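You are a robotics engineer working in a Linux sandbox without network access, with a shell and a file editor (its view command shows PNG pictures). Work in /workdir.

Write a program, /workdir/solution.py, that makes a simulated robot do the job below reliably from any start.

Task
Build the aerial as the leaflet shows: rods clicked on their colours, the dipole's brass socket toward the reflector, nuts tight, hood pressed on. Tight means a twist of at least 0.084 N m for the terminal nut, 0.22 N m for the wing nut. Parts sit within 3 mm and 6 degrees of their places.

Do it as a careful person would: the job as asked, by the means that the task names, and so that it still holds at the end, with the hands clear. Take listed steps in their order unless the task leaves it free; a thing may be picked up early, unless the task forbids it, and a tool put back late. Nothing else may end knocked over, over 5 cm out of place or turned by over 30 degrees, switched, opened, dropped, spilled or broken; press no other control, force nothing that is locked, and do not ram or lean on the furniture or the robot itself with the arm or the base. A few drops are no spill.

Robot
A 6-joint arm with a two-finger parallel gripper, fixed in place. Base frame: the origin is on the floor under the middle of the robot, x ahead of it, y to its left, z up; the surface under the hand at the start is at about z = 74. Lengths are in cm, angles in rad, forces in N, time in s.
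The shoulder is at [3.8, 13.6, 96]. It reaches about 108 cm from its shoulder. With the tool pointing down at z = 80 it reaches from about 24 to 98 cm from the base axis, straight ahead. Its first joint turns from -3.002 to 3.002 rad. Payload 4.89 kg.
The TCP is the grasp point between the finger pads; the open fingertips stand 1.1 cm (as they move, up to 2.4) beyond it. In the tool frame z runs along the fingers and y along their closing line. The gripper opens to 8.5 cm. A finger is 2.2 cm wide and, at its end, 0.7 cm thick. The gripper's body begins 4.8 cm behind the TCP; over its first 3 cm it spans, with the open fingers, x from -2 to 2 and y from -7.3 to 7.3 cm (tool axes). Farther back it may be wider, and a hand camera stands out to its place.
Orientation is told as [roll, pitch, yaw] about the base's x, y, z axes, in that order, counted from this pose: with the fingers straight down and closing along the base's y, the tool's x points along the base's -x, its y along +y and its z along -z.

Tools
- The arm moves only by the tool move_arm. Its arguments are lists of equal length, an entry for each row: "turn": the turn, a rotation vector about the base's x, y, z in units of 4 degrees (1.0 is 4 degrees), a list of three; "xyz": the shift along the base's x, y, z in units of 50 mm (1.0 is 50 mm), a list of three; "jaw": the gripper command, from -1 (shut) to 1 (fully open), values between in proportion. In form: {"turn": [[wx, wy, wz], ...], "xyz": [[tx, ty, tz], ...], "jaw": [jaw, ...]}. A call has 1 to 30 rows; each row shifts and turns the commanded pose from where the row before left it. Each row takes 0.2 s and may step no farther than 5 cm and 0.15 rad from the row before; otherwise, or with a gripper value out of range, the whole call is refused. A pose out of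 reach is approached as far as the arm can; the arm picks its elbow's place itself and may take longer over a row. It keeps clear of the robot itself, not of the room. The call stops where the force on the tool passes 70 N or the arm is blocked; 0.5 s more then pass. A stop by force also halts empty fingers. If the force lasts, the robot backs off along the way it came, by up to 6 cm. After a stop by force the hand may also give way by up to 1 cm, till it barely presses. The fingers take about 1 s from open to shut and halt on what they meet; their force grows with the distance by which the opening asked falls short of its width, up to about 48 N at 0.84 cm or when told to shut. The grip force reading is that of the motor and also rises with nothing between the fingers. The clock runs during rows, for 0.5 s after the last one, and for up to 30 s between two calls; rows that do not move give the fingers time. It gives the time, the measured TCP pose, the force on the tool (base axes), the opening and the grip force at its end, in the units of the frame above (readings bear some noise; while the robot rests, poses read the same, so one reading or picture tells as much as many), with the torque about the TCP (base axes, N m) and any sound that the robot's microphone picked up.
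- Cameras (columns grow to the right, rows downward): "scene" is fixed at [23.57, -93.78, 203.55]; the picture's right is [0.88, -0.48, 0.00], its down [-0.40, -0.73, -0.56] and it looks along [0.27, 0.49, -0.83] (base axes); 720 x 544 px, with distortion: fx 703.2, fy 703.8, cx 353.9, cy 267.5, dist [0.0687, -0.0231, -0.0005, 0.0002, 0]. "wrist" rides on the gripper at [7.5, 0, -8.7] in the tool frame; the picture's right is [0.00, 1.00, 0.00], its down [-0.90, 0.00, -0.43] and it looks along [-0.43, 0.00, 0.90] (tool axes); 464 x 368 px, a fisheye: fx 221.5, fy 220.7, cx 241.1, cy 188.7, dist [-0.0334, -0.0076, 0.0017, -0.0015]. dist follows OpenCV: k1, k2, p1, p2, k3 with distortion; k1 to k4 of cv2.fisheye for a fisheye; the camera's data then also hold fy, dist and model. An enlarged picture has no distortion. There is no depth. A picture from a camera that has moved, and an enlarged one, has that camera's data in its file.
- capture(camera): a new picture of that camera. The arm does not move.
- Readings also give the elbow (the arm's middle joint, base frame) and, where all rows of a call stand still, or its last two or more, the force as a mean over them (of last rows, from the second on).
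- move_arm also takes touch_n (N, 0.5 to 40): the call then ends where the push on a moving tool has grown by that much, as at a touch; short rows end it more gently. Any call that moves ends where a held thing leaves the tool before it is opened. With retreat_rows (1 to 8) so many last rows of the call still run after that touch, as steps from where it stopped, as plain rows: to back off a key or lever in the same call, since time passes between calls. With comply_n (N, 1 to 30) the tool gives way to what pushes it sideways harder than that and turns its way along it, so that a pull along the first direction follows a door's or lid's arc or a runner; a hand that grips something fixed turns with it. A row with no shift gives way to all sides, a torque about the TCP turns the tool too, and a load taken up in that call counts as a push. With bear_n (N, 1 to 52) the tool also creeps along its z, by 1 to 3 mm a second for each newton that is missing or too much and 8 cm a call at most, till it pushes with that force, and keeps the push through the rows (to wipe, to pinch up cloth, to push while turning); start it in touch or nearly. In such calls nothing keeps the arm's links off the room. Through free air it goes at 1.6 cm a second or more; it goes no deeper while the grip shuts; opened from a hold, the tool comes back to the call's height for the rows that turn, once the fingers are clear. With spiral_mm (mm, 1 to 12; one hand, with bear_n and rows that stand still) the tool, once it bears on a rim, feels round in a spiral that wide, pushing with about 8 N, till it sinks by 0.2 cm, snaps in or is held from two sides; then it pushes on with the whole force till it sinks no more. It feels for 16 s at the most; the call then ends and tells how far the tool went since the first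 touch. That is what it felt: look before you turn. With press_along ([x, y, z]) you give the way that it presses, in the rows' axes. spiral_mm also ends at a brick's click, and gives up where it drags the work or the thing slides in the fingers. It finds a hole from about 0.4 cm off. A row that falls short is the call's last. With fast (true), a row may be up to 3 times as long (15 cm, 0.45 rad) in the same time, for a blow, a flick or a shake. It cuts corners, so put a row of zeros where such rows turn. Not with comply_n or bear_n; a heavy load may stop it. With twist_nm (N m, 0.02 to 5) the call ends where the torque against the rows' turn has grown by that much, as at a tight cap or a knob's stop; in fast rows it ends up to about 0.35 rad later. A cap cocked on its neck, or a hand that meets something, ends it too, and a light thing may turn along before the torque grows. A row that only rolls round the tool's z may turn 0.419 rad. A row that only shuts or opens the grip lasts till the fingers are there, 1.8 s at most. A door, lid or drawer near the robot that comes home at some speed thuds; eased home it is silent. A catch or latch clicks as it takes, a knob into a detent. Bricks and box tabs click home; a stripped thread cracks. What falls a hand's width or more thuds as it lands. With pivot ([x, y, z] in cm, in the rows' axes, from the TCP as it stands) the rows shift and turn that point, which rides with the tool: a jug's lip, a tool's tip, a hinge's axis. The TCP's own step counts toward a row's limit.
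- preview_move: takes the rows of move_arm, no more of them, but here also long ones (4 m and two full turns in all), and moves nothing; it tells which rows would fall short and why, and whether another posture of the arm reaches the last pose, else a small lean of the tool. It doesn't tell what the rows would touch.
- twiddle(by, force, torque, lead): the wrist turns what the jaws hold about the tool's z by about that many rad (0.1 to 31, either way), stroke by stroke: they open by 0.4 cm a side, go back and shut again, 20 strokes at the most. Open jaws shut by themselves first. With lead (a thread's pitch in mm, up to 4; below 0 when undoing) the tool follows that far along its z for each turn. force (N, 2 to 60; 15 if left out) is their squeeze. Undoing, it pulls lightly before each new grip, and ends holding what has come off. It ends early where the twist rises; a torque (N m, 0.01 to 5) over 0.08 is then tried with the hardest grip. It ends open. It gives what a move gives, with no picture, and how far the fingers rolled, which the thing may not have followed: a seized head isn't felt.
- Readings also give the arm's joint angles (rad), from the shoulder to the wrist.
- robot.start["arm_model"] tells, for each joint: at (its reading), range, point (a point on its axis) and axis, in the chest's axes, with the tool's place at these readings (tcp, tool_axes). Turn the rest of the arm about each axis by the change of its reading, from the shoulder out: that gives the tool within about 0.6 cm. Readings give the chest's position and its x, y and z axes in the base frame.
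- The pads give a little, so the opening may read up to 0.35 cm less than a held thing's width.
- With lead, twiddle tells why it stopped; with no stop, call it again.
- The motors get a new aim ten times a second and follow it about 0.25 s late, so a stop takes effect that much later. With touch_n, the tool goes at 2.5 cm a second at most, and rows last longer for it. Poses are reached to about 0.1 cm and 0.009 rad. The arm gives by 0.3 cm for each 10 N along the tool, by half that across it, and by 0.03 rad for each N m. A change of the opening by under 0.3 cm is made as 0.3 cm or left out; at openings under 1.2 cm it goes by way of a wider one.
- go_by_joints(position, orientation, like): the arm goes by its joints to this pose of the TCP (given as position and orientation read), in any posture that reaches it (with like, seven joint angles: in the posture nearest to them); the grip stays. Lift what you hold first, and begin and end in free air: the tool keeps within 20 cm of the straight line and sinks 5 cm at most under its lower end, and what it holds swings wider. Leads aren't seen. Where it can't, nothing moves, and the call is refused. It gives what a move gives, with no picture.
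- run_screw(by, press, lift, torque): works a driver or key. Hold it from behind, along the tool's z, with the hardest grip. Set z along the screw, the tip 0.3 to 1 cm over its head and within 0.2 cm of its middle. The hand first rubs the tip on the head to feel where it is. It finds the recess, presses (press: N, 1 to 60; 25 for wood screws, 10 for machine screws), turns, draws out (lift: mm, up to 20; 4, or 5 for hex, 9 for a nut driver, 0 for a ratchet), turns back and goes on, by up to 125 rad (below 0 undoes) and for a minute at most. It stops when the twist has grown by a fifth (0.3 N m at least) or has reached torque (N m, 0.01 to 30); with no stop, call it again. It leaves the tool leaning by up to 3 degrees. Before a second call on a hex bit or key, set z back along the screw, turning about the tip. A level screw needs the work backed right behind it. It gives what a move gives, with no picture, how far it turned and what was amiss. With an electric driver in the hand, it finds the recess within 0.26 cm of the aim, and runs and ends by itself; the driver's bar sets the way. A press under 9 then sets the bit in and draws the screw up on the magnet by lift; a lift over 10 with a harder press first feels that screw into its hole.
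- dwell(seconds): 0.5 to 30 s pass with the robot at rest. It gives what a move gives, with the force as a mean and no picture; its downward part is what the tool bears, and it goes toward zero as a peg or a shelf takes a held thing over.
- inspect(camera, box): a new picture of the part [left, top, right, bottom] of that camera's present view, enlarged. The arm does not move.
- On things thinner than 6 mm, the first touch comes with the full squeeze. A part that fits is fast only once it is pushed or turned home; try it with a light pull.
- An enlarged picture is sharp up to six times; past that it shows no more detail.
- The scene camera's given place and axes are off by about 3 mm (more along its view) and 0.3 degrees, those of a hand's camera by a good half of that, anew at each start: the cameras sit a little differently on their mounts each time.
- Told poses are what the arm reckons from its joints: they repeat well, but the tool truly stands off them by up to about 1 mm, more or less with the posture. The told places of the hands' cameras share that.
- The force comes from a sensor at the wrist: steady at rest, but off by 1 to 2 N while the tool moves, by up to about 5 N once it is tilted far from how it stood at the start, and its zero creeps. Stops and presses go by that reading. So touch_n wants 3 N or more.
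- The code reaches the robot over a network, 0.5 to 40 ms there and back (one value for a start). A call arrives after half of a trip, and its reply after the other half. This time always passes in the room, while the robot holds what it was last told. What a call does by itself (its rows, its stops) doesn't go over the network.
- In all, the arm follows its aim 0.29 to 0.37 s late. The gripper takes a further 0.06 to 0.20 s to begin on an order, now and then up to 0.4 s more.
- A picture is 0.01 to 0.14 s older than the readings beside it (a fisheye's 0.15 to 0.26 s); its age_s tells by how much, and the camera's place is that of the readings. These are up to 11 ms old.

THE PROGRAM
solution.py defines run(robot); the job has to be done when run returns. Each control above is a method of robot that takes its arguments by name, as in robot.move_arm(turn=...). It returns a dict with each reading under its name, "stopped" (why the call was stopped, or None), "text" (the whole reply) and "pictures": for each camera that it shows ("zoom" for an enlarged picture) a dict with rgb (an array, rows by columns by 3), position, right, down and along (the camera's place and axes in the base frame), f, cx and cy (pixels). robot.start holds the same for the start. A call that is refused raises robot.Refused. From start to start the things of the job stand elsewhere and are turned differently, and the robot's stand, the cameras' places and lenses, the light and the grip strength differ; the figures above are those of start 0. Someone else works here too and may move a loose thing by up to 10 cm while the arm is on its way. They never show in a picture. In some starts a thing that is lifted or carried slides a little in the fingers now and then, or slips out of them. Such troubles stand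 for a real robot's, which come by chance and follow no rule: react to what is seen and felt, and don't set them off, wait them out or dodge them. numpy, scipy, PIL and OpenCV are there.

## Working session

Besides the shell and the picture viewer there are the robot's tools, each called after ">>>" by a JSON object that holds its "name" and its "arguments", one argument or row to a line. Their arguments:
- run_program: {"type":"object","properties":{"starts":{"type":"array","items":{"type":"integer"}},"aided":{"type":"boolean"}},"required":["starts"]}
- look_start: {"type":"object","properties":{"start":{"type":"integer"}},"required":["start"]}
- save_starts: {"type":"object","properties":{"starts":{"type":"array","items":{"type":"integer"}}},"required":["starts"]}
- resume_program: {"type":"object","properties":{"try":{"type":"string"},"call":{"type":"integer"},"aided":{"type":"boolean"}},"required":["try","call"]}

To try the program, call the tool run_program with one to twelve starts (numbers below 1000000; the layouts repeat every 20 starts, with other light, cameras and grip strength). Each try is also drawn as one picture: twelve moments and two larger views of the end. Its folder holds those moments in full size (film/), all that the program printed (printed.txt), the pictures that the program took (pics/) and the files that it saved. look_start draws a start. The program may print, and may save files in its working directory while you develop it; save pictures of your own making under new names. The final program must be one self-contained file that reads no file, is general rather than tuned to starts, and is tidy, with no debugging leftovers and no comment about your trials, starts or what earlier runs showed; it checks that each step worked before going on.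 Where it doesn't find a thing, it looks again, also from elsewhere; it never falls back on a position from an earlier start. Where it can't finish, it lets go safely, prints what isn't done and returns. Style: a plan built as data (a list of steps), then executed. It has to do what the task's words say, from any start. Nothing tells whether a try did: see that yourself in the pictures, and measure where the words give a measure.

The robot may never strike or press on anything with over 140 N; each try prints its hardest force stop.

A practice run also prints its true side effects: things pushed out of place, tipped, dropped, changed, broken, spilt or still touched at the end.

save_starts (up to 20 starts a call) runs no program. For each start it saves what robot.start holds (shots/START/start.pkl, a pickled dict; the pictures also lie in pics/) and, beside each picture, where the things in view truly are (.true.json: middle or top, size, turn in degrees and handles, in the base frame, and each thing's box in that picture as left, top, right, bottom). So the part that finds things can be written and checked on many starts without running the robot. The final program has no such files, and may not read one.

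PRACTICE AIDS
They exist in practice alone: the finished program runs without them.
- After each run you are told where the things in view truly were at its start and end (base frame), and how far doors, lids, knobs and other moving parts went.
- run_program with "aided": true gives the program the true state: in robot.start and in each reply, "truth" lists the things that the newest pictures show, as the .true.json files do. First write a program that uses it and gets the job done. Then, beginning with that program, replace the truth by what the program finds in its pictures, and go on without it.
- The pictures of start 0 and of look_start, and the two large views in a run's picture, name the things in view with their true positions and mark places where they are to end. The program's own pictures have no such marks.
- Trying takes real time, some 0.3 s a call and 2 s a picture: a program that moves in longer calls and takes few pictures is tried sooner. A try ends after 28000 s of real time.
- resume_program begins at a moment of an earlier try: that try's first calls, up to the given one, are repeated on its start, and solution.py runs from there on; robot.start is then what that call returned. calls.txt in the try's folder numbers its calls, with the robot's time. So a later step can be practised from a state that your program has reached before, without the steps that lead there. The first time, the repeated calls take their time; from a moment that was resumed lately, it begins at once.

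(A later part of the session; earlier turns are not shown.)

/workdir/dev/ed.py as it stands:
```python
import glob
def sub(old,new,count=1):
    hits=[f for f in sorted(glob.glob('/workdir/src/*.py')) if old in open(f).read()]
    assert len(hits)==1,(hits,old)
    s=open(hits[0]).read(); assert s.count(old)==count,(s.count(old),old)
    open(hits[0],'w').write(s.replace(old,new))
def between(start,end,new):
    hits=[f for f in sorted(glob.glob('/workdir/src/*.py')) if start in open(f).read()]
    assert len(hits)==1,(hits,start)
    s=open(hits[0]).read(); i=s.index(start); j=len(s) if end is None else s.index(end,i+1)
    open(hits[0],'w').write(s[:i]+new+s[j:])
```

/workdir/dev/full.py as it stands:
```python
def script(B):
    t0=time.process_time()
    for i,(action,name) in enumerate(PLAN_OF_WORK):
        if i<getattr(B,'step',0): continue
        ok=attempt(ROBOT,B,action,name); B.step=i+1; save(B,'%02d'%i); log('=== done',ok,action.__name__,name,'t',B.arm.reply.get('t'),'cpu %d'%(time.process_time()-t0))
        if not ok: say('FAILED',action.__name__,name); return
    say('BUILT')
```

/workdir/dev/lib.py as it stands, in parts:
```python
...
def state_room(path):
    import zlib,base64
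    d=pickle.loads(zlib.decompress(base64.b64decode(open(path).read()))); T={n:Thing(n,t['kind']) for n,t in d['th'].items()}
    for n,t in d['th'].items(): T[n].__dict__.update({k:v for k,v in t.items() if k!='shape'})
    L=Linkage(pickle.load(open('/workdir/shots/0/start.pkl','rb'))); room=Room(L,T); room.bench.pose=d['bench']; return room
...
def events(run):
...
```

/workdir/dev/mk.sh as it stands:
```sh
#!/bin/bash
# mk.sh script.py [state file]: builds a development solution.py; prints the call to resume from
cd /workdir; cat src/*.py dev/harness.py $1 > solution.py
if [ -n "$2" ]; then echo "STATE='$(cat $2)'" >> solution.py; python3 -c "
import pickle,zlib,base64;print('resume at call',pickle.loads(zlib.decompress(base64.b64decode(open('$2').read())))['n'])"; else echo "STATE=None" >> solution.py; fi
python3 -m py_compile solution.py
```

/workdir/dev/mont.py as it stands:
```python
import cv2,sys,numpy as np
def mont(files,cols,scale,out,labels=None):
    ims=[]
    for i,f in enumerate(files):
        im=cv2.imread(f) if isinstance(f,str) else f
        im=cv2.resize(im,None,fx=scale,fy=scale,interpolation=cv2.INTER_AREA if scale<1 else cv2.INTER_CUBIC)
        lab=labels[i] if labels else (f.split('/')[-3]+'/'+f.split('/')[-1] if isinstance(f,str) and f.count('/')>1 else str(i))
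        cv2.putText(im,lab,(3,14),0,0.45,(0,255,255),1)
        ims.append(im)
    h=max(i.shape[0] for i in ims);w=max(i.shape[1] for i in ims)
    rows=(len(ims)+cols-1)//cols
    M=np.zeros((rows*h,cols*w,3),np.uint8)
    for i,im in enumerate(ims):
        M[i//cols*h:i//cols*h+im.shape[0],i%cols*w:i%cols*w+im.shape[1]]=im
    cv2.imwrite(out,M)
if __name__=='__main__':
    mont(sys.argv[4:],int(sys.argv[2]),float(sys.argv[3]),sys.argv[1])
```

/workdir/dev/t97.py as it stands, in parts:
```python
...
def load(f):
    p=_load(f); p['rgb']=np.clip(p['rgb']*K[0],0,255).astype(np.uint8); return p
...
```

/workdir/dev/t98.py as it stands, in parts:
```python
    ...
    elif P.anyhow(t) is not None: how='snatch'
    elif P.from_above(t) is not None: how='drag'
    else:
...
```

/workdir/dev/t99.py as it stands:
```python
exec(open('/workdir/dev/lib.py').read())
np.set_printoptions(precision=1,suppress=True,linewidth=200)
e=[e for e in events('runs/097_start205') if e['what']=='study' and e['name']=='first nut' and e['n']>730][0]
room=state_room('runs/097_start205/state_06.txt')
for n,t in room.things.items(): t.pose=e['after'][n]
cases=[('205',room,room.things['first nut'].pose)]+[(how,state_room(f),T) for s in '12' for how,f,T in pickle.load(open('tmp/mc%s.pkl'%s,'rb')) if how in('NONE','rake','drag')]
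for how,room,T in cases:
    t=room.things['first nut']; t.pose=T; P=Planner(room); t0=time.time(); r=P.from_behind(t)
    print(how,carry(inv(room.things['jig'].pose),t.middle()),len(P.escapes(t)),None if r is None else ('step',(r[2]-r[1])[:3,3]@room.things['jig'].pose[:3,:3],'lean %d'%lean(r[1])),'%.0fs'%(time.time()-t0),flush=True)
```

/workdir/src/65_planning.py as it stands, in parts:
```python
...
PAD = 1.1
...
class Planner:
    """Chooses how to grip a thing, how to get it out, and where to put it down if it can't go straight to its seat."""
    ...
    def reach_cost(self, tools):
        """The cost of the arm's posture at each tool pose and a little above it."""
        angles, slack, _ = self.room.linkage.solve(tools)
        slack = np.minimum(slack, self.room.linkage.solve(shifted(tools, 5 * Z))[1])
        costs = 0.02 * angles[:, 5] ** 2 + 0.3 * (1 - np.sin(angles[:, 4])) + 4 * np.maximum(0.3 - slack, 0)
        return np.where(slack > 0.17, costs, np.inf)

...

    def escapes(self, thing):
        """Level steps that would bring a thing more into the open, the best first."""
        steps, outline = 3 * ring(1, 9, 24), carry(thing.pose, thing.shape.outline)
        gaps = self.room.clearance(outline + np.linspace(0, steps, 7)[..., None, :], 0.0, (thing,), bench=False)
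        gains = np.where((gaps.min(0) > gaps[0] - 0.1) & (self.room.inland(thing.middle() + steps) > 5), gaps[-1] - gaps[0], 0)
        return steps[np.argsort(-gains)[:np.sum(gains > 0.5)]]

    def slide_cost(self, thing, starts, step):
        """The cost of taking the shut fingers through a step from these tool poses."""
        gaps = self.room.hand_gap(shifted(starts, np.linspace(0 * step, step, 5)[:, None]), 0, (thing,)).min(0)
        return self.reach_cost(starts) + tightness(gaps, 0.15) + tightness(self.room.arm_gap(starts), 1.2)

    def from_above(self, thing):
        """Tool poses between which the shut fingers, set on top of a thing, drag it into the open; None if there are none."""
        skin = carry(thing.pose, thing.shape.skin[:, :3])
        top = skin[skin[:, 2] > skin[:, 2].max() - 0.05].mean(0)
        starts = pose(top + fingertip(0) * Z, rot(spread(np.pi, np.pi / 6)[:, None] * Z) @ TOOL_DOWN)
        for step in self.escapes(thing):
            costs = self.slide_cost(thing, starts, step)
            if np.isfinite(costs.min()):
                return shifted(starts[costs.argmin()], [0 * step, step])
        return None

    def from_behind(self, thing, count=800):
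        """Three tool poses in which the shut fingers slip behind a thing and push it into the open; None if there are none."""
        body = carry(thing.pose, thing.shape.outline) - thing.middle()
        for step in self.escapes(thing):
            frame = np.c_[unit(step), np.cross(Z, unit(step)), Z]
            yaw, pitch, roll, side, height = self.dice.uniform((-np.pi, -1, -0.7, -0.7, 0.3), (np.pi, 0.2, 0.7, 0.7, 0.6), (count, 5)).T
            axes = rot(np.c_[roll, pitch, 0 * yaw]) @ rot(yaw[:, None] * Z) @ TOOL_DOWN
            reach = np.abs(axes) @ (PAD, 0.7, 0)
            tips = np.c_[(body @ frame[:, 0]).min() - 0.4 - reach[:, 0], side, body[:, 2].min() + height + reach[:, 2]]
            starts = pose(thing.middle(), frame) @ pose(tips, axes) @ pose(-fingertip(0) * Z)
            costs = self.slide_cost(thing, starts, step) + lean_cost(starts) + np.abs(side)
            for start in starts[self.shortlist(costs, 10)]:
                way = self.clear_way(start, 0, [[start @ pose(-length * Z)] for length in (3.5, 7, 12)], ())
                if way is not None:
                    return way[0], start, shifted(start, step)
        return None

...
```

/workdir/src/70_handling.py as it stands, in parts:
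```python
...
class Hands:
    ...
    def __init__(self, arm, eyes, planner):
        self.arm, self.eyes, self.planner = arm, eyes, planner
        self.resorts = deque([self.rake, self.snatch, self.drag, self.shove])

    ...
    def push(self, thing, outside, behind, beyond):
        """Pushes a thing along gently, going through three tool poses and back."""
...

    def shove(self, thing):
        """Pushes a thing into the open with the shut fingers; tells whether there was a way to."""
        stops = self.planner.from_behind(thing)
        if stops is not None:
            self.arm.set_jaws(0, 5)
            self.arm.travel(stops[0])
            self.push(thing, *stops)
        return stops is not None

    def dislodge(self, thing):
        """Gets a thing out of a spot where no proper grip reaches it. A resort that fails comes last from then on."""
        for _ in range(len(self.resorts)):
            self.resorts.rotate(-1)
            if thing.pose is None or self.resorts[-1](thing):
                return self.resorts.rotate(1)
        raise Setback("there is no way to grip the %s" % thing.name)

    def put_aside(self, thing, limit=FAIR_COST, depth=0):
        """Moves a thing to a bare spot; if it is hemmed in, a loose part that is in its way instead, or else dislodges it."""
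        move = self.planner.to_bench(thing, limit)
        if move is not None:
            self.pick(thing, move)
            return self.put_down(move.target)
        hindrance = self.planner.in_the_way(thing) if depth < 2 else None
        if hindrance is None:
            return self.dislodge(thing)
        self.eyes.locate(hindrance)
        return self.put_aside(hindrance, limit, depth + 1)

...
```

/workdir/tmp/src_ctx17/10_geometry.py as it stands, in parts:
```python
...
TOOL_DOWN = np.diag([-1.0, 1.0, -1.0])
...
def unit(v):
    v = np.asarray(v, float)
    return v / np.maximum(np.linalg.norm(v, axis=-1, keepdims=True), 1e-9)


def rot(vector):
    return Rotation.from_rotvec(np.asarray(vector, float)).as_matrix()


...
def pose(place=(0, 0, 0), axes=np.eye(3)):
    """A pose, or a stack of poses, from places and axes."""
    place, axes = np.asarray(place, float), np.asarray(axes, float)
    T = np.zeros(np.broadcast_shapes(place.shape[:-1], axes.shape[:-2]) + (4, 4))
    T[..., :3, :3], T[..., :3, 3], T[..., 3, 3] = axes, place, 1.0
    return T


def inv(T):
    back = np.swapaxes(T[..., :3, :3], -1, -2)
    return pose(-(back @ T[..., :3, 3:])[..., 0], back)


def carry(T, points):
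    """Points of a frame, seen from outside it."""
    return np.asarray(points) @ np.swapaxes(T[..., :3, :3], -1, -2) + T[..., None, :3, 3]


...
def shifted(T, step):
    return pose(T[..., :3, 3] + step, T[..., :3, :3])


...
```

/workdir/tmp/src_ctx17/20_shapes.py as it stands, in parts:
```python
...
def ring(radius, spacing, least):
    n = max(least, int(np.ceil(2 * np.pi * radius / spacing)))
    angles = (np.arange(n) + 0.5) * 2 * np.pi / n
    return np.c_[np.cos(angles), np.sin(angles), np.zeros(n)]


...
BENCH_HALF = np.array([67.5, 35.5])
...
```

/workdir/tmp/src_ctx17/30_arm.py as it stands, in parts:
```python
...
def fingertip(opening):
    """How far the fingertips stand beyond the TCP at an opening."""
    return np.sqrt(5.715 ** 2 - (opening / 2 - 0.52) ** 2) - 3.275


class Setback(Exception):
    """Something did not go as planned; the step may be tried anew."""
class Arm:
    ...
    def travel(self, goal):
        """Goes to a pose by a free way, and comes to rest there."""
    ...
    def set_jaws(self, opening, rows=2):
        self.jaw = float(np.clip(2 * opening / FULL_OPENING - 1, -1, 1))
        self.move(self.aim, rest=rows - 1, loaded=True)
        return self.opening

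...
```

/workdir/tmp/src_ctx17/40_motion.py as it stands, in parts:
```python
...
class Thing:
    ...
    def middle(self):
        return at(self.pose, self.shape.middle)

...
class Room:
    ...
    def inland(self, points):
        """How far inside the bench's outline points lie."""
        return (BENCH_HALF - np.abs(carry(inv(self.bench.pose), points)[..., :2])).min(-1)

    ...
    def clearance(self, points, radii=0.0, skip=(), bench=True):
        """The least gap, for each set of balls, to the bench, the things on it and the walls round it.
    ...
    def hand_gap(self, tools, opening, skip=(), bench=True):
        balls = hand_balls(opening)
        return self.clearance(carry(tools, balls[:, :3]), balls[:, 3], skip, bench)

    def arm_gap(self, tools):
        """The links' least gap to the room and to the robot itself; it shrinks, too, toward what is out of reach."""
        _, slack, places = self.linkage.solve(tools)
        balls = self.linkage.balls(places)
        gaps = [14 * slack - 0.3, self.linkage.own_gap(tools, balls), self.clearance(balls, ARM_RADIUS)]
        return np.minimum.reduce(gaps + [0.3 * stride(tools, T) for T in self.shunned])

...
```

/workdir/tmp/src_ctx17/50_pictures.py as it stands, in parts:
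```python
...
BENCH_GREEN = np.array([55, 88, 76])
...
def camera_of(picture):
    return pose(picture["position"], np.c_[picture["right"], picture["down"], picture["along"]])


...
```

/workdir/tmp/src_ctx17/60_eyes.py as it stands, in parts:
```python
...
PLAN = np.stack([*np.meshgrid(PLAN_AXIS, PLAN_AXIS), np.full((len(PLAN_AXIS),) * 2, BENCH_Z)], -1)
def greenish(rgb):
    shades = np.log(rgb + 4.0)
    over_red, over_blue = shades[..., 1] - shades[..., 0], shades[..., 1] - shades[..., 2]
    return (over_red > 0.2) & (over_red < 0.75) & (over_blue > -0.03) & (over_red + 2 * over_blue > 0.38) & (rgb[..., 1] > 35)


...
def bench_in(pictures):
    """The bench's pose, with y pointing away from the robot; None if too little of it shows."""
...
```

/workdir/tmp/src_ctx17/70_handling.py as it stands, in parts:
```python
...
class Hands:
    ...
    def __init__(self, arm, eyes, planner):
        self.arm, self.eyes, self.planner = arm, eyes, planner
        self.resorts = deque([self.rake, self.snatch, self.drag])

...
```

```bash
cd /workdir && cat > tmp/t.py <<'E'
exec(open('/workdir/dev/lib.py').read())
np.set_printoptions(precision=2,suppress=True,linewidth=200)
e=[e for e in events('runs/097_start205') if e['what']=='study' and e['name']=='first nut' and e['n']>730][0]
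room=state_room('runs/097_start205/state_06.txt')
for n,t in room.things.items(): t.pose=e['after'][n]
t=room.things['first nut']; P=Planner(room); print(t.middle(), room.things['long batten'].pose[:3])
steps, outline = 3 * ring(1, 9, 24), carry(t.pose, t.shape.outline)
gaps = room.clearance(outline + np.linspace(0, steps, 7)[..., None, :], 0.0, (t,), bench=False)
print(np.c_[steps[:,:2],gaps.T])
E
timeout 100 python3 tmp/t.py
```

```text
[62.11 40.54 75.38] [[-0.01 -1.   -0.   60.65]
 [ 1.   -0.01  0.   49.13]
 [-0.   -0.    1.   73.99]]
[[ 2.97  0.39 -0.03 -0.03 -0.03 -0.03  0.07  0.41  0.8 ]
 [ 2.77  1.15 -0.03 -0.03 -0.03 -0.03 -0.01  0.35  0.63]
 [ 2.38  1.83 -0.03 -0.03 -0.03 -0.03 -0.03  0.08  0.37]
 [ 1.83  2.38 -0.03 -0.03 -0.03 -0.03 -0.03 -0.03 -0.01]
 [ 1.15  2.77 -0.03 -0.03 -0.03 -0.03 -0.03 -0.03 -0.03]
 [ 0.39  2.97 -0.03 -0.03 -0.03 -0.03 -0.03 -0.03 -0.03]
 [-0.39  2.97 -0.03 -0.04 -0.1  -0.17 -0.23 -0.29 -0.35]
 [-1.15  2.77 -0.03 -0.17 -0.36 -0.54 -0.71 -0.71 -0.66]
 [-1.83  2.38 -0.03 -0.28 -0.58 -0.68 -0.63 -0.62 -0.69]
 [-2.38  1.83 -0.03 -0.38 -0.71 -0.61 -0.64 -0.72 -0.4 ]
 [-2.77  1.15 -0.03 -0.44 -0.69 -0.63 -0.71 -0.46 -0.02]
 [-2.97  0.39 -0.03 -0.48 -0.68 -0.61 -0.71 -0.29 -0.02]
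 [-2.97 -0.39 -0.03 -0.48 -0.67 -0.61 -0.7  -0.28 -0.02]
 [-2.77 -1.15 -0.03 -0.44 -0.65 -0.62 -0.7  -0.45 -0.02]
 [-2.38 -1.83 -0.03 -0.38 -0.7  -0.63 -0.64 -0.67 -0.37]
 [-1.83 -2.38 -0.03 -0.29 -0.56 -0.65 -0.64 -0.52 -0.15]
 [-1.15 -2.77 -0.03 -0.18 -0.33 -0.49 -0.65 -0.24  0.22]
 [-0.39 -2.97 -0.03 -0.05 -0.08 -0.11 -0.14 -0.06  0.43]
 [ 0.39 -2.97 -0.03 -0.03 -0.03 -0.03 -0.03 -0.02  0.47]
 [ 1.15 -2.77 -0.03 -0.03 -0.03 -0.03 -0.03 -0.03  0.28]
 [ 1.83 -2.38 -0.03 -0.03 -0.03 -0.03 -0.03 -0.03  0.01]
 [ 2.38 -1.83 -0.03 -0.03 -0.03 -0.03 -0.03  0.13  0.38]
 [ 2.77 -1.15 -0.03 -0.03 -0.03 -0.03 -0.01  0.35  0.64]
 [ 2.97 -0.39 -0.03 -0.03 -0.03 -0.03  0.07  0.41  0.79]]
```

```bash
cd /workdir && cat > tmp/e1.py <<'E'
exec(open('/workdir/dev/ed.py').read())
between('    def escapes(self, thing):','    def slide_cost','''    def escapes(self, thing, least):
        """Level steps that a thing is free to take and that gain it at least so much room, the best first."""
        steps, outline = 3 * ring(1, 9, 24), carry(thing.pose, thing.shape.outline)
        gaps = self.room.clearance(outline + np.linspace(0, steps, 7)[..., None, :], 0.0, (thing,), bench=False)
        gains = np.where((gaps.min(0) > gaps[0] - 0.1) & (self.room.inland(thing.middle() + steps) > 5), gaps[-1] - gaps[0], -9)
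        return steps[np.argsort(-gains)[:np.sum(gains > least)]]

''')
sub('''        for step in self.escapes(thing):
            costs''','''        for step in self.escapes(thing, 0.5):
            costs''')
sub('''        for step in self.escapes(thing):
            frame''','''        for step in self.escapes(thing, -0.1):
            frame''')
sub("slip behind a thing and push it into the open; None if there are none.","slip behind a thing and push it elsewhere; None if there are none.")
sub("(-np.pi, -1, -0.7, -0.7, 0.3), (np.pi, 0.2, 0.7, 0.7, 0.6)","(-np.pi, -1.1, -1.1, -0.7, 0.25), (np.pi, 0.2, 1.1, 0.7, 0.6)")
sub("deque([self.rake, self.snatch, self.drag, self.shove])","deque([self.rake, self.snatch, self.drag])")
between('    def shove(self, thing):','    def put_aside','''    def dislodge(self, thing):
        """Gets a thing out of a spot where no proper grip reaches it. A resort that fails comes last from then on.

        Where none of them fits, the shut fingers push it to any other spot.
        """
        for _ in range(len(self.resorts)):
            self.resorts.rotate(-1)
            if thing.pose is None or self.resorts[-1](thing):
                return self.resorts.rotate(1)
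        stops = self.planner.from_behind(thing)
        if stops is None:
            raise Setback("there is no way to grip the %s" % thing.name)
        self.arm.set_jaws(0, 5)
        self.arm.travel(stops[0])
        return self.push(thing, *stops)

''')
E
python3 tmp/e1.py; sed -i "s/len(P.escapes(t))/len(P.escapes(t,-.1))/; s/if how in('NONE','rake','drag')/if how in('NONE','drag')/" dev/t99.py; timeout 500 python3 dev/t99.py
```

```text
205 [[-10.4  -9.2   1.3]] 12 None 8s
drag [[-4.5  4.5  0.6]] 12 None 17s
NONE [[18.4  0.5  1.2]] 12 None 12s
NONE [[18.6  0.   1.3]] 12 None 11s
NONE [[-4.5  2.7  1.2]] 14 None 20s
NONE [[-4.4  4.6  0.6]] 12 None 16s
NONE [[-3.2  1.8  1.2]] 12 None 18s
```

```bash
cd /workdir && cat >> tmp/t.py <<'E'
print('----')
thing=t; self=P; count=1500
body = carry(thing.pose, thing.shape.outline) - thing.middle()
for step in self.escapes(thing, -0.1):
    frame = np.c_[unit(step), np.cross(Z, unit(step)), Z]
    yaw, pitch, roll, side, height = self.dice.uniform((-np.pi, -1.1, -1.1, -0.7, 0.25), (np.pi, 0.2, 1.1, 0.7, 0.6), (count, 5)).T
    axes = rot(np.c_[roll, pitch, 0 * yaw]) @ rot(yaw[:, None] * Z) @ TOOL_DOWN
    reach = np.abs(axes) @ (PAD, 0.7, 0)
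    tips = np.c_[(body @ frame[:, 0]).min() - 0.4 - reach[:, 0], side, body[:, 2].min() + height + reach[:, 2]]
    starts = pose(thing.middle(), frame) @ pose(tips, axes) @ pose(-fingertip(0) * Z)
    g = self.room.hand_gap(shifted(starts, np.linspace(0 * step, step, 5)[:, None]), 0, (thing,)).min(0)
    g0=self.room.hand_gap(starts,0)
    print(step,'gap',g.max().round(2),(g>.15).sum(),'start ok',((g>.15)&(g0>.1)).sum(),'reach',np.isfinite(self.reach_cost(starts)).sum(),'arm',(room.arm_gap(starts)>1.2).sum(),'all',np.isfinite(self.slide_cost(thing,starts,step)).sum(), 'z',starts[g.argmax(),:3,2])
E
timeout 100 python3 tmp/t.py | sed -n '/----/,$p'
```

```text
----
[2.97 0.39 0.  ] gap -0.46 0 start ok 0 reach 1307 arm 1061 all 0 z [ 0.41 -0.65 -0.64]
[ 2.97 -0.39  0.  ] gap -0.44 0 start ok 0 reach 1327 arm 1070 all 0 z [-0.2  -0.48 -0.85]
[ 2.77 -1.15  0.  ] gap -0.44 0 start ok 0 reach 1358 arm 1059 all 0 z [ 0.14 -0.8  -0.59]
[2.77 1.15 0.  ] gap -0.52 0 start ok 0 reach 1363 arm 1048 all 0 z [ 0.25 -0.03 -0.97]
[ 0.39 -2.97  0.  ] gap 0.42 10 start ok 10 reach 1018 arm 886 all 0 z [-0.51 -0.7  -0.5 ]
[ 2.38 -1.83  0.  ] gap -0.52 0 start ok 0 reach 1288 arm 1041 all 0 z [-0.44 -0.66 -0.61]
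[2.38 1.83 0.  ] gap -0.56 0 start ok 0 reach 1334 arm 1069 all 0 z [ 0.48 -0.35 -0.81]
[ 1.15 -2.77  0.  ] gap -0.11 0 start ok 0 reach 1082 arm 919 all 0 z [-0.66 -0.43 -0.62]
[ 1.83 -2.38  0.  ] gap -0.44 0 start ok 0 reach 1192 arm 977 all 0 z [-0.51 -0.55 -0.66]
[1.83 2.38 0.  ] gap -0.5 0 start ok 0 reach 1305 arm 1097 all 0 z [ 0.41 -0.5  -0.76]
[0.39 2.97 0.  ] gap -0.47 0 start ok 0 reach 1362 arm 1169 all 0 z [ 0.82  0.2  -0.54]
[1.15 2.77 0.  ] gap -0.43 0 start ok 0 reach 1338 arm 1111 all 0 z [ 0.61 -0.39 -0.68]
```

```bash
cd /workdir && cp tmp/src_ctx17/*.py src/ && sed -i 's/P.from_above(t)/P.to_open(t)/' dev/t98.py
```

```text
(no output)
```

>>> {"name": "save_starts", "arguments": {
  "starts": [300,301,302,303,304,305,306,307,308,309,310,311,312,313,314,315,316,317,318,319]
}}

```text
shots/300: start.pkl, pics/000_scene.true.json, pics/000_wrist.true.json
shots/301: start.pkl, pics/000_scene.true.json, pics/000_wrist.true.json
shots/302: start.pkl, pics/000_scene.true.json, pics/000_wrist.true.json
shots/303: start.pkl, pics/000_scene.true.json, pics/000_wrist.true.json
shots/304: start.pkl, pics/000_scene.true.json, pics/000_wrist.true.json
shots/305: start.pkl, pics/000_scene.true.json, pics/000_wrist.true.json
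shots/306: start.pkl, pics/000_scene.true.json, pics/000_wrist.true.json
shots/307: start.pkl, pics/000_scene.true.json, pics/000_wrist.true.json
shots/308: start.pkl, pics/000_scene.true.json, pics/000_wrist.true.json
shots/309: start.pkl, pics/000_scene.true.json, pics/000_wrist.true.json
shots/310: start.pkl, pics/000_scene.true.json, pics/000_wrist.true.json
shots/311: start.pkl, 
shots/312: start.pkl, 
shots/313: start.pkl, 
shots/314: start.pkl, pics/000_scene.true.json, pics/000_wrist.true.json
shots/315: start.pkl, pics/000_scene.true.json, pics/000_wrist.true.json
shots/316: start.pkl, 
shots/317: start.pkl, pics/000_scene.true.json, pics/000_wrist.true.json
shots/318: start.pkl, 
shots/319: start.pkl, pics/000_scene.true.json, pics/000_wrist.true.json
```

```bash
ls /workdir/shots | wc -l
```

```text
120
```

>>> {"name": "save_starts", "arguments": {
  "starts": [320,321,322,323,324,325,326,327,328,329,330,331,332,333,334,335,336,337,338,339]
}}

```text
shots/320: start.pkl, pics/000_scene.true.json, pics/000_wrist.true.json
shots/321: start.pkl, pics/000_scene.true.json, pics/000_wrist.true.json
shots/322: start.pkl, pics/000_scene.true.json, pics/000_wrist.true.json
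shots/323: start.pkl, pics/000_scene.true.json, pics/000_wrist.true.json
shots/324: start.pkl, pics/000_scene.true.json, pics/000_wrist.true.json
shots/325: start.pkl, pics/000_scene.true.json, pics/000_wrist.true.json
shots/326: start.pkl, pics/000_scene.true.json, pics/000_wrist.true.json
shots/327: start.pkl, pics/000_scene.true.json, pics/000_wrist.true.json
shots/328: start.pkl, pics/000_scene.true.json, pics/000_wrist.true.json
shots/329: start.pkl, pics/000_scene.true.json, pics/000_wrist.true.json
shots/330: start.pkl, pics/000_scene.true.json, pics/000_wrist.true.json
shots/331: start.pkl, 
shots/332: start.pkl, 
shots/333: start.pkl, 
shots/334: start.pkl, pics/000_scene.true.json, pics/000_wrist.true.json
shots/335: start.pkl, pics/000_scene.true.json, pics/000_wrist.true.json
shots/336: start.pkl, 
shots/337: start.pkl, pics/000_scene.true.json, pics/000_wrist.true.json
shots/338: start.pkl, 
shots/339: start.pkl, pics/000_scene.true.json, pics/000_wrist.true.json
```

>>> {"name": "save_starts", "arguments": {
  "starts": [340,341,342,343,344,345,346,347,348,349,350,351,352,353,354,355,356,357,358,359]
}}

```text
shots/340: start.pkl, pics/000_scene.true.json, pics/000_wrist.true.json
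shots/341: start.pkl, pics/000_scene.true.json, pics/000_wrist.true.json
shots/342: start.pkl, pics/000_scene.true.json, pics/000_wrist.true.json
shots/343: start.pkl, pics/000_scene.true.json, pics/000_wrist.true.json
shots/344: start.pkl, pics/000_scene.true.json, pics/000_wrist.true.json
shots/345: start.pkl, pics/000_scene.true.json, pics/000_wrist.true.json
shots/346: start.pkl, pics/000_scene.true.json, pics/000_wrist.true.json
shots/347: start.pkl, pics/000_scene.true.json, pics/000_wrist.true.json
shots/348: start.pkl, pics/000_scene.true.json, pics/000_wrist.true.json
shots/349: start.pkl, pics/000_scene.true.json, pics/000_wrist.true.json
shots/350: start.pkl, pics/000_scene.true.json, pics/000_wrist.true.json
shots/351: start.pkl, 
shots/352: start.pkl, 
shots/353: start.pkl, 
shots/354: start.pkl, pics/000_scene.true.json, pics/000_wrist.true.json
shots/355: start.pkl, pics/000_scene.true.json, pics/000_wrist.true.json
shots/356: start.pkl, 
shots/357: start.pkl, pics/000_scene.true.json, pics/000_wrist.true.json
shots/358: start.pkl, 
shots/359: start.pkl, pics/000_scene.true.json, pics/000_wrist.true.json
```

>>> {"name": "save_starts", "arguments": {
  "starts": [360,361,362,363,364,365,366,367,368,369,370,371,372,373,374,375,376,377,378,379]
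}}

```text
shots/360: start.pkl, pics/000_scene.true.json, pics/000_wrist.true.json
shots/361: start.pkl, pics/000_scene.true.json, pics/000_wrist.true.json
shots/362: start.pkl, pics/000_scene.true.json, pics/000_wrist.true.json
shots/363: start.pkl, pics/000_scene.true.json, pics/000_wrist.true.json
shots/364: start.pkl, pics/000_scene.true.json, pics/000_wrist.true.json
shots/365: start.pkl, pics/000_scene.true.json, pics/000_wrist.true.json
shots/366: start.pkl, pics/000_scene.true.json, pics/000_wrist.true.json
shots/367: start.pkl, pics/000_scene.true.json, pics/000_wrist.true.json
shots/368: start.pkl, pics/000_scene.true.json, pics/000_wrist.true.json
shots/369: start.pkl, pics/000_scene.true.json, pics/000_wrist.true.json
shots/370: start.pkl, pics/000_scene.true.json, pics/000_wrist.true.json
shots/371: start.pkl, 
shots/372: start.pkl, 
shots/373: start.pkl, 
shots/374: start.pkl, pics/000_scene.true.json, pics/000_wrist.true.json
shots/375: start.pkl, pics/000_scene.true.json, pics/000_wrist.true.json
shots/376: start.pkl, 
shots/377: start.pkl, pics/000_scene.true.json, pics/000_wrist.true.json
shots/378: start.pkl, 
shots/379: start.pkl, pics/000_scene.true.json, pics/000_wrist.true.json
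```

>>> {"name": "save_starts", "arguments": {
  "starts": [380,381,382,383,384,385,386,387,388,389,390,391,392,393,394,395,396,397,398,399]
}}

```text
shots/380: start.pkl, pics/000_scene.true.json, pics/000_wrist.true.json
shots/381: start.pkl, pics/000_scene.true.json, pics/000_wrist.true.json
shots/382: start.pkl, pics/000_scene.true.json, pics/000_wrist.true.json
shots/383: start.pkl, pics/000_scene.true.json, pics/000_wrist.true.json
shots/384: start.pkl, pics/000_scene.true.json, pics/000_wrist.true.json
shots/385: start.pkl, pics/000_scene.true.json, pics/000_wrist.true.json
shots/386: start.pkl, pics/000_scene.true.json, pics/000_wrist.true.json
shots/387: start.pkl, pics/000_scene.true.json, pics/000_wrist.true.json
shots/388: start.pkl, pics/000_scene.true.json, pics/000_wrist.true.json
shots/389: start.pkl, pics/000_scene.true.json, pics/000_wrist.true.json
shots/390: start.pkl, pics/000_scene.true.json, pics/000_wrist.true.json
shots/391: start.pkl, 
shots/392: start.pkl, 
shots/393: start.pkl, 
shots/394: start.pkl, pics/000_scene.true.json, pics/000_wrist.true.json
shots/395: start.pkl, pics/000_scene.true.json, pics/000_wrist.true.json
shots/396: start.pkl, 
shots/397: start.pkl, pics/000_scene.true.json, pics/000_wrist.true.json
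shots/398: start.pkl, 
shots/399: start.pkl, pics/000_scene.true.json, pics/000_wrist.true.json
```

>>> {"name": "save_starts", "arguments": {
  "starts": [400,401,402,403,404,405,406,407,408,409,410,411,412,413,414,415,416,417,418,419]
}}

```text
shots/400: start.pkl, pics/000_scene.true.json, pics/000_wrist.true.json
shots/401: start.pkl, pics/000_scene.true.json, pics/000_wrist.true.json
shots/402: start.pkl, pics/000_scene.true.json, pics/000_wrist.true.json
shots/403: start.pkl, pics/000_scene.true.json, pics/000_wrist.true.json
shots/404: start.pkl, pics/000_scene.true.json, pics/000_wrist.true.json
shots/405: start.pkl, pics/000_scene.true.json, pics/000_wrist.true.json
shots/406: start.pkl, pics/000_scene.true.json, pics/000_wrist.true.json
shots/407: start.pkl, pics/000_scene.true.json, pics/000_wrist.true.json
shots/408: start.pkl, pics/000_scene.true.json, pics/000_wrist.true.json
shots/409: start.pkl, pics/000_scene.true.json, pics/000_wrist.true.json
shots/410: start.pkl, pics/000_scene.true.json, pics/000_wrist.true.json
shots/411: start.pkl, 
shots/412: start.pkl, 
shots/413: start.pkl, 
shots/414: start.pkl, pics/000_scene.true.json, pics/000_wrist.true.json
shots/415: start.pkl, pics/000_scene.true.json, pics/000_wrist.true.json
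shots/416: start.pkl, 
shots/417: start.pkl, pics/000_scene.true.json, pics/000_wrist.true.json
shots/418: start.pkl, 
shots/419: start.pkl, pics/000_scene.true.json, pics/000_wrist.true.json
```

```bash
cd /workdir && cat > dev/t100.py <<'E'
# camera conditions of all saved starts
exec(open('/workdir/dev/lib.py').read())
np.set_printoptions(precision=2,suppress=True,linewidth=200)
R=[]
for d in sorted(glob.glob('shots/*'),key=lambda d:int(d.split('/')[1])):
    n=int(d.split('/')[1]); st=pickle.load(open(d+'/start.pkl','rb')); P=st['pictures']; B=bench_in(list(P.values()))
    row=dict(n=n,bench=B)
    for name,p in P.items():
        if B is None: continue
        local = carry(inv(camera_of(p)), PLAN[(BENCH_HALF-np.abs(carry(inv(B),PLAN)[...,:2])).min(-1)>3])
        angle = np.arctan2(np.linalg.norm(local[..., :2], axis=-1), local[..., 2])[..., None]
        off = angle if p.get("model") == "fisheye" else np.tan(np.minimum(angle, 1.0))
        px=(unit(local[..., :2]) * off * p["f"] + [p["cx"], p["cy"]])[angle[:,0]<.8].astype(int); h,w=p['rgb'].shape[:2]; px=px[(px>2).all(1)&(px[:,0]<w-3)&(px[:,1]<h-3)]
        rgb=p['rgb'][px[:,1],px[:,0]]; g=greenish(rgb); gray=p['rgb'].astype(np.float32).mean(-1); hp=(gray-cv2.GaussianBlur(gray,(0,0),1.2))[px[:,1],px[:,0]][g]
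        med=np.median(rgb[g],0); row[name]=dict(gain=BENCH_GREEN/med,share=g.mean(),noise=1.48*np.median(np.abs(hp))/med.mean())
        G1=cv2.GaussianBlur(gray,(0,0),.7); G2=cv2.GaussianBlur(gray,(0,0),2.); grad=lambda G:np.hypot(cv2.Sobel(G,-1,1,0),cv2.Sobel(G,-1,0,1)); a,b=grad(G1),grad(G2); m=(b>np.quantile(b,.97))&(a>=cv2.dilate(a,np.ones((1,3))))
        row[name]['sharp']=np.median(a[m]/b[m])
    R.append(row)
pickle.dump(R,open('tmp/conds.pkl','wb'))
print('no bench',[r['n'] for r in R if r['bench'] is None]); R=[r for r in R if r['bench'] is not None]
for label,f in dict(gain=lambda w:w['gain'].mean(),rb=lambda w:w['gain'][0]/w['gain'][2],gm=lambda w:w['gain'][1]/np.sqrt(w['gain'][0]*w['gain'][2]),noise=lambda w:w['noise']*100,sharp=lambda w:w['sharp'],share=lambda w:w['share']).items():
    for cam in('wrist','scene')[:1+(label in('gain','share'))]:
        L=sorted((f(r[cam]),r['n']) for r in R); print(cam,label,'med %.2f |'%L[len(L)//2][0],' '.join('%d:%.2f'%(n,v) for v,n in L[:6]),'|',' '.join('%d:%.2f'%(n,v) for v,n in L[-6:]))
E
timeout 560 python3 dev/t100.py
```

```text
no bench []
wrist gain med 0.98 | 314:0.61 163:0.63 381:0.68 414:0.70 388:0.71 159:0.71 | 2:1.27 353:1.29 174:1.31 368:1.31 15:1.42 315:1.45
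scene gain med 1.00 | 101:0.71 393:0.72 370:0.73 168:0.75 136:0.76 117:0.77 | 110:1.29 406:1.29 102:1.32 338:1.33 407:1.36 315:1.39
wrist rb med 0.99 | 130:0.72 146:0.78 15:0.79 149:0.79 16:0.81 140:0.81 | 310:1.19 322:1.20 131:1.21 129:1.22 168:1.24 176:1.32
wrist gm med 1.02 | 111:0.97 315:0.97 389:0.98 5:0.98 18:0.98 362:0.98 | 360:1.06 118:1.07 381:1.07 114:1.07 361:1.07 415:1.08
wrist noise med 1.74 | 417:0.95 386:1.02 374:1.03 163:1.03 138:1.03 414:1.04 | 384:3.16 152:3.17 342:3.30 133:3.37 382:3.50 106:3.67
wrist sharp med 1.96 | 125:1.64 403:1.65 330:1.65 312:1.66 417:1.66 4:1.67 | 120:2.19 15:2.19 107:2.21 400:2.21 342:2.21 306:2.22
wrist share med 0.57 | 156:0.31 176:0.31 144:0.31 343:0.32 309:0.34 384:0.34 | 105:0.67 157:0.68 85:0.68 138:0.68 141:0.69 301:0.71
scene share med 0.71 | 85:0.59 362:0.59 327:0.60 102:0.61 354:0.62 8:0.62 | 11:0.76 173:0.76 310:0.76 383:0.76 391:0.76 163:0.76
```

```bash
cd /workdir && dev/mk.sh dev/full.py; cat > dev/chk.py <<'E'
# chk.py: paste-free check of the end states in calls' result files, if any
import glob,sys
for d in sorted(glob.glob('/workdir/runs/%s_*'%sys.argv[1])): print(d, [f.split('/')[-1] for f in glob.glob(d+'/*') if 'state_' not in f])
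E
python3 dev/chk.py 097 | head -2
```

```text
/workdir/runs/097_start204 ['events.pkl', 'log.txt', 'film', 'calls.txt', 'solution.py', 'printed.txt', 'pics', 'film.png']
/workdir/runs/097_start205 ['events.pkl', 'log.txt', 'film', 'calls.txt', 'solution.py', 'printed.txt', 'pics', 'film.png']
```

>>> {"name": "run_program", "arguments": {
  "starts": [206,314,315,130,176,382]
}}

```text
start 206: the program ran to its end; ended at 1350 s after 858 calls; force stops 0; side effects: none; picture: runs/104_start206/film.png
truly, at the start (base frame, cm): reflector bar middle [59.6, -38.6, 75.9], turned 71.0 degrees; balun board middle [46.3, -60.9, 74.6], turned -74.0 degrees; wing nut middle [48.0, -47.3, 74.7], turned 178.0 degrees; folded dipole middle [45.7, -19.3, 76.1], turned 152.0 degrees; terminal nut middle [70.0, -55.1, 75.4], turned -37.0 degrees; terminal nut middle [39.8, -40.5, 74.6], turned 95.0 degrees; weather hood middle [72.4, -64.8, 75.4], turned 9.0 degrees; director rod middle [49.0, 2.6, 75.0], turned -53.0 degrees; director rod middle [48.8, 37.1, 75.0], turned 60.0 degrees; director rod middle [67.4, 12.5, 75.0], turned 124.0 degrees; director rod middle [72.3, 2.4, 75.0], turned 125.0 degrees; director rod middle [58.0, 28.1, 76.7], turned -85.0 degrees; long batten middle [58.4, 23.6, 75.2], turned -85.0 degrees
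truly, at the end (base frame, cm): reflector bar middle [61.3, 7.9, 79.8], turned 90.0 degrees; wing nut middle [61.3, 7.8, 81.7], turned -100.0 degrees; folded dipole middle [61.3, 0.5, 81.0], turned -90.0 degrees; weather hood middle [61.3, 0.0, 83.1], turned 89.0 degrees; director rod middle [61.3, -6.5, 80.3], turned -90.0 degrees; director rod middle [61.3, -12.0, 80.3], turned 90.0 degrees; director rod middle [61.3, -17.5, 80.3], turned -90.0 degrees; director rod middle [61.3, -23.0, 80.3], turned -90.0 degrees; director rod middle [61.3, -28.5, 80.3], turned -90.0 degrees; short batten middle [62.1, -39.6, 75.2], turned -114.0 degrees; narrow board middle [61.5, -52.8, 74.4], turned -90.0 degrees; leaflet middle [91.7, -13.9, 87.3], turned -93.0 degrees
 120 SETBACK the yellow rod slipped out of the fingers op [2.57, 2.57, 1.64, 1.64]
make_room, reflector: the yellow rod slipped out of the fingers
 642 SETBACK the orange rod slipped out of the fingers op [2.57, 2.57, 1.61, 1.61]
click_on, orange rod: the orange rod slipped out of the fingers
 858 BUILT

start 314: the program ran to its end; ended at 1443 s after 969 calls; force stops 0; side effects: none; picture: runs/104_start314/film.png
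truly, at the start (base frame, cm): reflector bar middle [57.3, 30.7, 75.5], turned 109.0 degrees; balun board middle [77.9, -8.9, 74.6], turned 151.0 degrees; wing nut middle [51.7, 15.1, 74.7], turned 104.0 degrees; folded dipole middle [68.7, 5.9, 76.3], turned 175.0 degrees; terminal nut middle [81.1, 32.2, 74.6], turned 86.0 degrees; terminal nut middle [66.0, 25.2, 75.2], turned -85.0 degrees; weather hood middle [104.0, 10.3, 75.9], turned -23.0 degrees; director rod middle [38.1, 64.2, 76.7], turned -45.0 degrees; director rod middle [37.4, 34.0, 75.0], turned 34.0 degrees; director rod middle [46.9, 54.1, 75.0], turned 32.0 degrees; director rod middle [37.4, 75.3, 75.0], turned 100.0 degrees; director rod middle [21.9, 69.1, 75.0], turned 166.0 degrees; long batten middle [34.9, 67.4, 75.2], turned -45.0 degrees
truly, at the end (base frame, cm): reflector bar middle [44.9, 48.8, 79.8], turned 135.0 degrees; wing nut middle [44.9, 48.9, 81.7], turned 116.0 degrees; folded dipole middle [50.0, 43.7, 81.0], turned -44.0 degrees; weather hood middle [50.4, 43.4, 83.1], turned 136.0 degrees; director rod middle [55.0, 38.8, 80.3], turned -45.0 degrees; director rod middle [58.9, 34.9, 80.3], turned -45.0 degrees; director rod middle [62.8, 31.0, 80.3], turned 135.0 degrees; director rod middle [66.7, 27.1, 80.3], turned 135.0 degrees; director rod middle [70.6, 23.2, 80.3], turned 135.0 degrees; short batten middle [75.5, 11.5, 75.2], turned -44.0 degrees; narrow board middle [92.1, 7.1, 74.4], turned -55.0 degrees; leaflet middle [79.5, 57.8, 87.3], turned -37.0 degrees
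 308 SETBACK the balun has moved op [None, 2.76, 2.76, None]
lay_on, balun: the balun has moved
 969 BUILT

start 315: the program ran to its end; ended at 1444 s after 962 calls; force stops 0; side effects: none; picture: runs/104_start315/film.png
truly, at the start (base frame, cm): reflector bar middle [45.0, -6.9, 75.0], turned 79.0 degrees; balun board middle [31.7, -55.9, 75.2], turned -1.0 degrees; wing nut middle [43.4, -54.6, 74.7], turned 126.0 degrees; folded dipole middle [40.3, -24.5, 76.1], turned 77.0 degrees; terminal nut middle [54.8, -61.8, 74.6], turned -136.0 degrees; terminal nut middle [63.3, -59.2, 74.6], turned -130.0 degrees; weather hood middle [73.3, -37.0, 75.4], turned -91.0 degrees; director rod middle [32.6, 20.1, 75.5], turned -157.0 degrees; director rod middle [37.3, 37.8, 75.1], turned 125.0 degrees; director rod middle [39.1, 16.5, 76.7], turned -81.0 degrees; director rod middle [57.3, 4.9, 75.0], turned 40.0 degrees; director rod middle [33.6, 12.0, 75.0], turned -85.0 degrees; leaflet middle [80.2, -2.3, 87.3], turned -106.0 degrees
truly, at the end (base frame, cm): reflector bar middle [51.3, 7.8, 79.8], turned 90.0 degrees; wing nut middle [51.3, 7.8, 81.7], turned 80.0 degrees; folded dipole middle [51.3, 0.5, 81.0], turned -90.0 degrees; weather hood middle [51.3, 0.0, 83.1], turned -90.0 degrees; director rod middle [51.3, -6.5, 80.3], turned -90.0 degrees; director rod middle [51.3, -12.0, 80.3], turned -90.0 degrees; director rod middle [51.3, -17.5, 80.3], turned -90.0 degrees; director rod middle [51.3, -23.0, 80.3], turned -90.0 degrees; director rod middle [51.3, -28.5, 80.3], turned 90.0 degrees; short batten middle [45.1, -34.9, 75.2], turned -87.0 degrees; narrow board middle [43.5, -49.3, 74.4], turned -78.0 degrees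; leaflet middle [80.2, -2.3, 87.3], turned -106.0 degrees
 198 SETBACK the fingers did not close on the wing nut as they should op [2.64, 0.79, 2.64, 2.64]
screw_on, wing nut: the fingers did not close on the wing nut as they should
 214 SETBACK the fingers did not close on the wing nut as they should op [2.68, 0.79, 2.68, 2.68]
screw_on, wing nut: the fingers did not close on the wing nut as they should
 266 SETBACK the fingers did not close on the wing nut as they should op [2.68, 0.79, 2.68, 2.68]
screw_on, wing nut: the fingers did not close on the wing nut as they should
 299 SETBACK the wing nut has moved op [None, 4.73, 4.73, None]
screw_on, wing nut: the wing nut has moved
 962 BUILT

start 130: the program ran to its end; ended at 4676 s after 2670 calls; force stops 0; side effects: wj director on the floor; picture: runs/104_start130/film.png
truly, at the start (base frame, cm): reflector bar middle [70.2, -53.8, 75.0], turned 177.0 degrees; balun board middle [64.3, -26.0, 74.6], turned 159.0 degrees; wing nut middle [35.7, -24.4, 74.7], turned -30.0 degrees; folded dipole middle [47.0, -45.4, 76.8], turned -91.0 degrees; terminal nut middle [46.1, -27.4, 74.6], turned -110.0 degrees; terminal nut middle [48.9, -22.5, 74.6], turned -17.0 degrees; weather hood middle [68.8, -13.8, 75.4], turned 132.0 degrees; director rod middle [46.3, 5.0, 75.0], turned 0.0 degrees; director rod middle [68.7, 22.0, 75.0], turned 146.0 degrees; director rod middle [64.6, 1.0, 75.0], turned 149.0 degrees; director rod middle [58.8, 38.5, 75.0], turned -82.0 degrees; director rod middle [37.4, 0.8, 75.0], turned 170.0 degrees; short batten middle [50.9, -39.1, 75.2], turned -89.0 degrees
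truly, at the end (base frame, cm): reflector bar middle [56.3, 7.8, 79.8], turned -90.0 degrees; wing nut middle [56.3, 7.8, 81.7], turned 81.0 degrees; folded dipole middle [56.3, 0.5, 81.0], turned -90.0 degrees; weather hood middle [56.3, 0.0, 83.1], turned -90.0 degrees; director rod middle [56.3, -6.5, 80.3], turned 90.0 degrees; director rod middle [56.3, -12.0, 80.3], turned -90.0 degrees; director rod middle [58.8, 38.5, 75.0], turned -82.0 degrees; director rod middle [37.4, 0.8, 75.0], turned 170.0 degrees; long batten middle [61.6, 21.8, 75.2], turned -105.0 degrees; leaflet middle [89.6, -6.2, 87.3], turned -90.0 degrees
 485 SETBACK the second nut slipped out of the fingers op [1.2, 1.2, 0.36, 0.36]
screw_on, second nut: the second nut slipped out of the fingers
 648 SETBACK the hood slipped out of the fingers op [4.2, 3.75, 3.75, 3.75]
click_on, hood: the hood slipped out of the fingers
 825 SETBACK the yellow rod slipped out of the fingers op [1.99, 1.99, 1.04, 1.04]
click_on, yellow rod: the yellow rod slipped out of the fingers
 948 SETBACK the yellow rod is not to be found op [8.51, None, 8.51, None]
click_on, yellow rod: the yellow rod is not to be found
1071 SETBACK the yellow rod is not to be found op [8.51, None, 8.51, None]
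click_on, yellow rod: the yellow rod is not to be found
1194 SETBACK the yellow rod is not to be found op [8.51, None, 8.51, None]
click_on, yellow rod: the yellow rod is not to be found
1317 SETBACK the yellow rod is not to be found op [8.51, None, 8.51, None]
click_on, yellow rod: the yellow rod is not to be found
1440 SETBACK the yellow rod is not to be found op [8.51, None, 8.51, None]
click_on, yellow rod: the yellow rod is not to be found
1563 SETBACK the yellow rod is not to be found op [8.51, None, 8.51, None]
click_on, yellow rod: the yellow rod is not to be found
1686 SETBACK the yellow rod is not to be found op [8.51, None, 8.51, None]
click_on, yellow rod: the yellow rod is not to be found
1809 SETBACK the yellow rod is not to be found op [8.51, None, 8.51, None]
click_on, yellow rod: the yellow rod is not to be found
1932 SETBACK the yellow rod is not to be found op [8.51, None, 8.51, None]
click_on, yellow rod: the yellow rod is not to be found
2055 SETBACK the yellow rod is not to be found op [8.51, None, 8.51, None]
click_on, yellow rod: the yellow rod is not to be found
2178 SETBACK the yellow rod is not to be found op [8.51, None, 8.51, None]
click_on, yellow rod: the yellow rod is not to be found
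2301 SETBACK the yellow rod is not to be found op [8.51, None, 8.51, None]
click_on, yellow rod: the yellow rod is not to be found
2424 SETBACK the yellow rod is not to be found op [8.51, None, 8.51, None]
click_on, yellow rod: the yellow rod is not to be found
2547 SETBACK the yellow rod is not to be found op [8.51, None, 8.51, None]
click_on, yellow rod: the yellow rod is not to be found
2670 SETBACK the yellow rod is not to be found op [8.51, None, 8.51, None]
click_on, yellow rod: the yellow rod is not to be found
2670 FAILED click_on yellow rod

start 176: the program ran to its end; ended at 1359 s after 901 calls; force stops 0; side effects: none; picture: runs/104_start176/film.png
truly, at the start (base frame, cm): 
truly, at the end (base frame, cm): reflector bar middle [63.0, -37.8, 79.8], turned -135.0 degrees; wing nut middle [63.0, -37.8, 81.7], turned 49.0 degrees; folded dipole middle [57.8, -43.0, 81.0], turned -135.0 degrees; weather hood middle [57.5, -43.3, 83.1], turned 45.0 degrees; director rod middle [52.9, -47.9, 80.3], turned -135.0 degrees; director rod middle [49.0, -51.8, 80.3], turned 45.0 degrees; director rod middle [45.1, -55.7, 80.3], turned 46.0 degrees; director rod middle [41.2, -59.6, 80.3], turned 45.0 degrees; director rod middle [37.3, -63.5, 80.3], turned 45.0 degrees; short batten middle [23.8, -67.8, 75.2], turned -128.0 degrees; narrow board middle [16.8, -82.8, 74.4], turned -139.0 degrees; leaflet middle [72.8, -69.1, 87.3], turned -134.0 degrees
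 201 SETBACK the reflector does not stay in its seat op [None, 8.53, None, None]
lay_on, reflector: the reflector does not stay in its seat
 901 BUILT

start 382: the program ran to its end; ended at 1531 s after 1040 calls; force stops 0; side effects: none; picture: runs/104_start382/film.png
truly, at the start (base frame, cm): reflector bar middle [43.0, -41.6, 75.0], turned -178.0 degrees; balun board middle [86.3, -29.4, 74.6], turned -152.0 degrees; wing nut middle [47.5, -22.8, 74.7], turned 133.0 degrees; folded dipole middle [62.4, -31.6, 76.1], turned 40.0 degrees; terminal nut middle [49.4, -29.5, 74.6], turned -51.0 degrees; terminal nut middle [51.7, -10.0, 74.6], turned 105.0 degrees; weather hood middle [61.4, -55.3, 75.4], turned 109.0 degrees; director rod middle [46.5, 13.1, 75.0], turned -90.0 degrees; director rod middle [44.7, 24.5, 75.0], turned -93.0 degrees; director rod middle [62.1, 18.4, 75.0], turned 147.0 degrees; director rod middle [54.1, 3.3, 75.0], turned -151.0 degrees; director rod middle [61.8, 45.4, 75.0], turned -125.0 degrees
truly, at the end (base frame, cm): reflector bar middle [61.3, 12.8, 79.8], turned -90.0 degrees; wing nut middle [61.3, 12.8, 81.7], turned 86.0 degrees; folded dipole middle [61.3, 5.5, 81.0], turned -90.0 degrees; weather hood middle [61.3, 5.0, 83.1], turned 90.0 degrees; director rod middle [61.3, -1.5, 80.3], turned 90.0 degrees; director rod middle [61.3, -7.0, 80.3], turned 90.0 degrees; director rod middle [61.3, -12.5, 80.3], turned -90.0 degrees; director rod middle [61.3, -18.0, 80.3], turned 90.0 degrees; director rod middle [61.3, -23.5, 80.3], turned -90.0 degrees; short batten middle [56.2, -35.1, 75.2], turned -93.0 degrees; narrow board middle [58.3, -46.8, 74.4], turned -90.0 degrees; leaflet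 middle [84.4, 4.0, 87.3], turned -84.0 degrees
 374 SETBACK the balun does not go onto its seat op [1.81, 1.81, 1.81, 1.81]
lay_on, balun: the balun does not go onto its seat
 377 SETBACK the balun slipped out of the fingers op [1.81, 1.81, 0.89, 0.89]
lay_on, balun: the balun slipped out of the fingers
 415 SETBACK the balun slipped out of the fingers op [5.81, 5.81, 4.72, 4.72]
lay_on, balun: the balun slipped out of the fingers
 470 SETBACK the balun has moved op [None, 2.27, 2.27, None]
lay_on, balun: the balun has moved
 779 SETBACK the red rod slipped out of the fingers op [2.0, 2.0, 1.05, 1.05]
click_on, red rod: the red rod slipped out of the fingers
1040 BUILT
```

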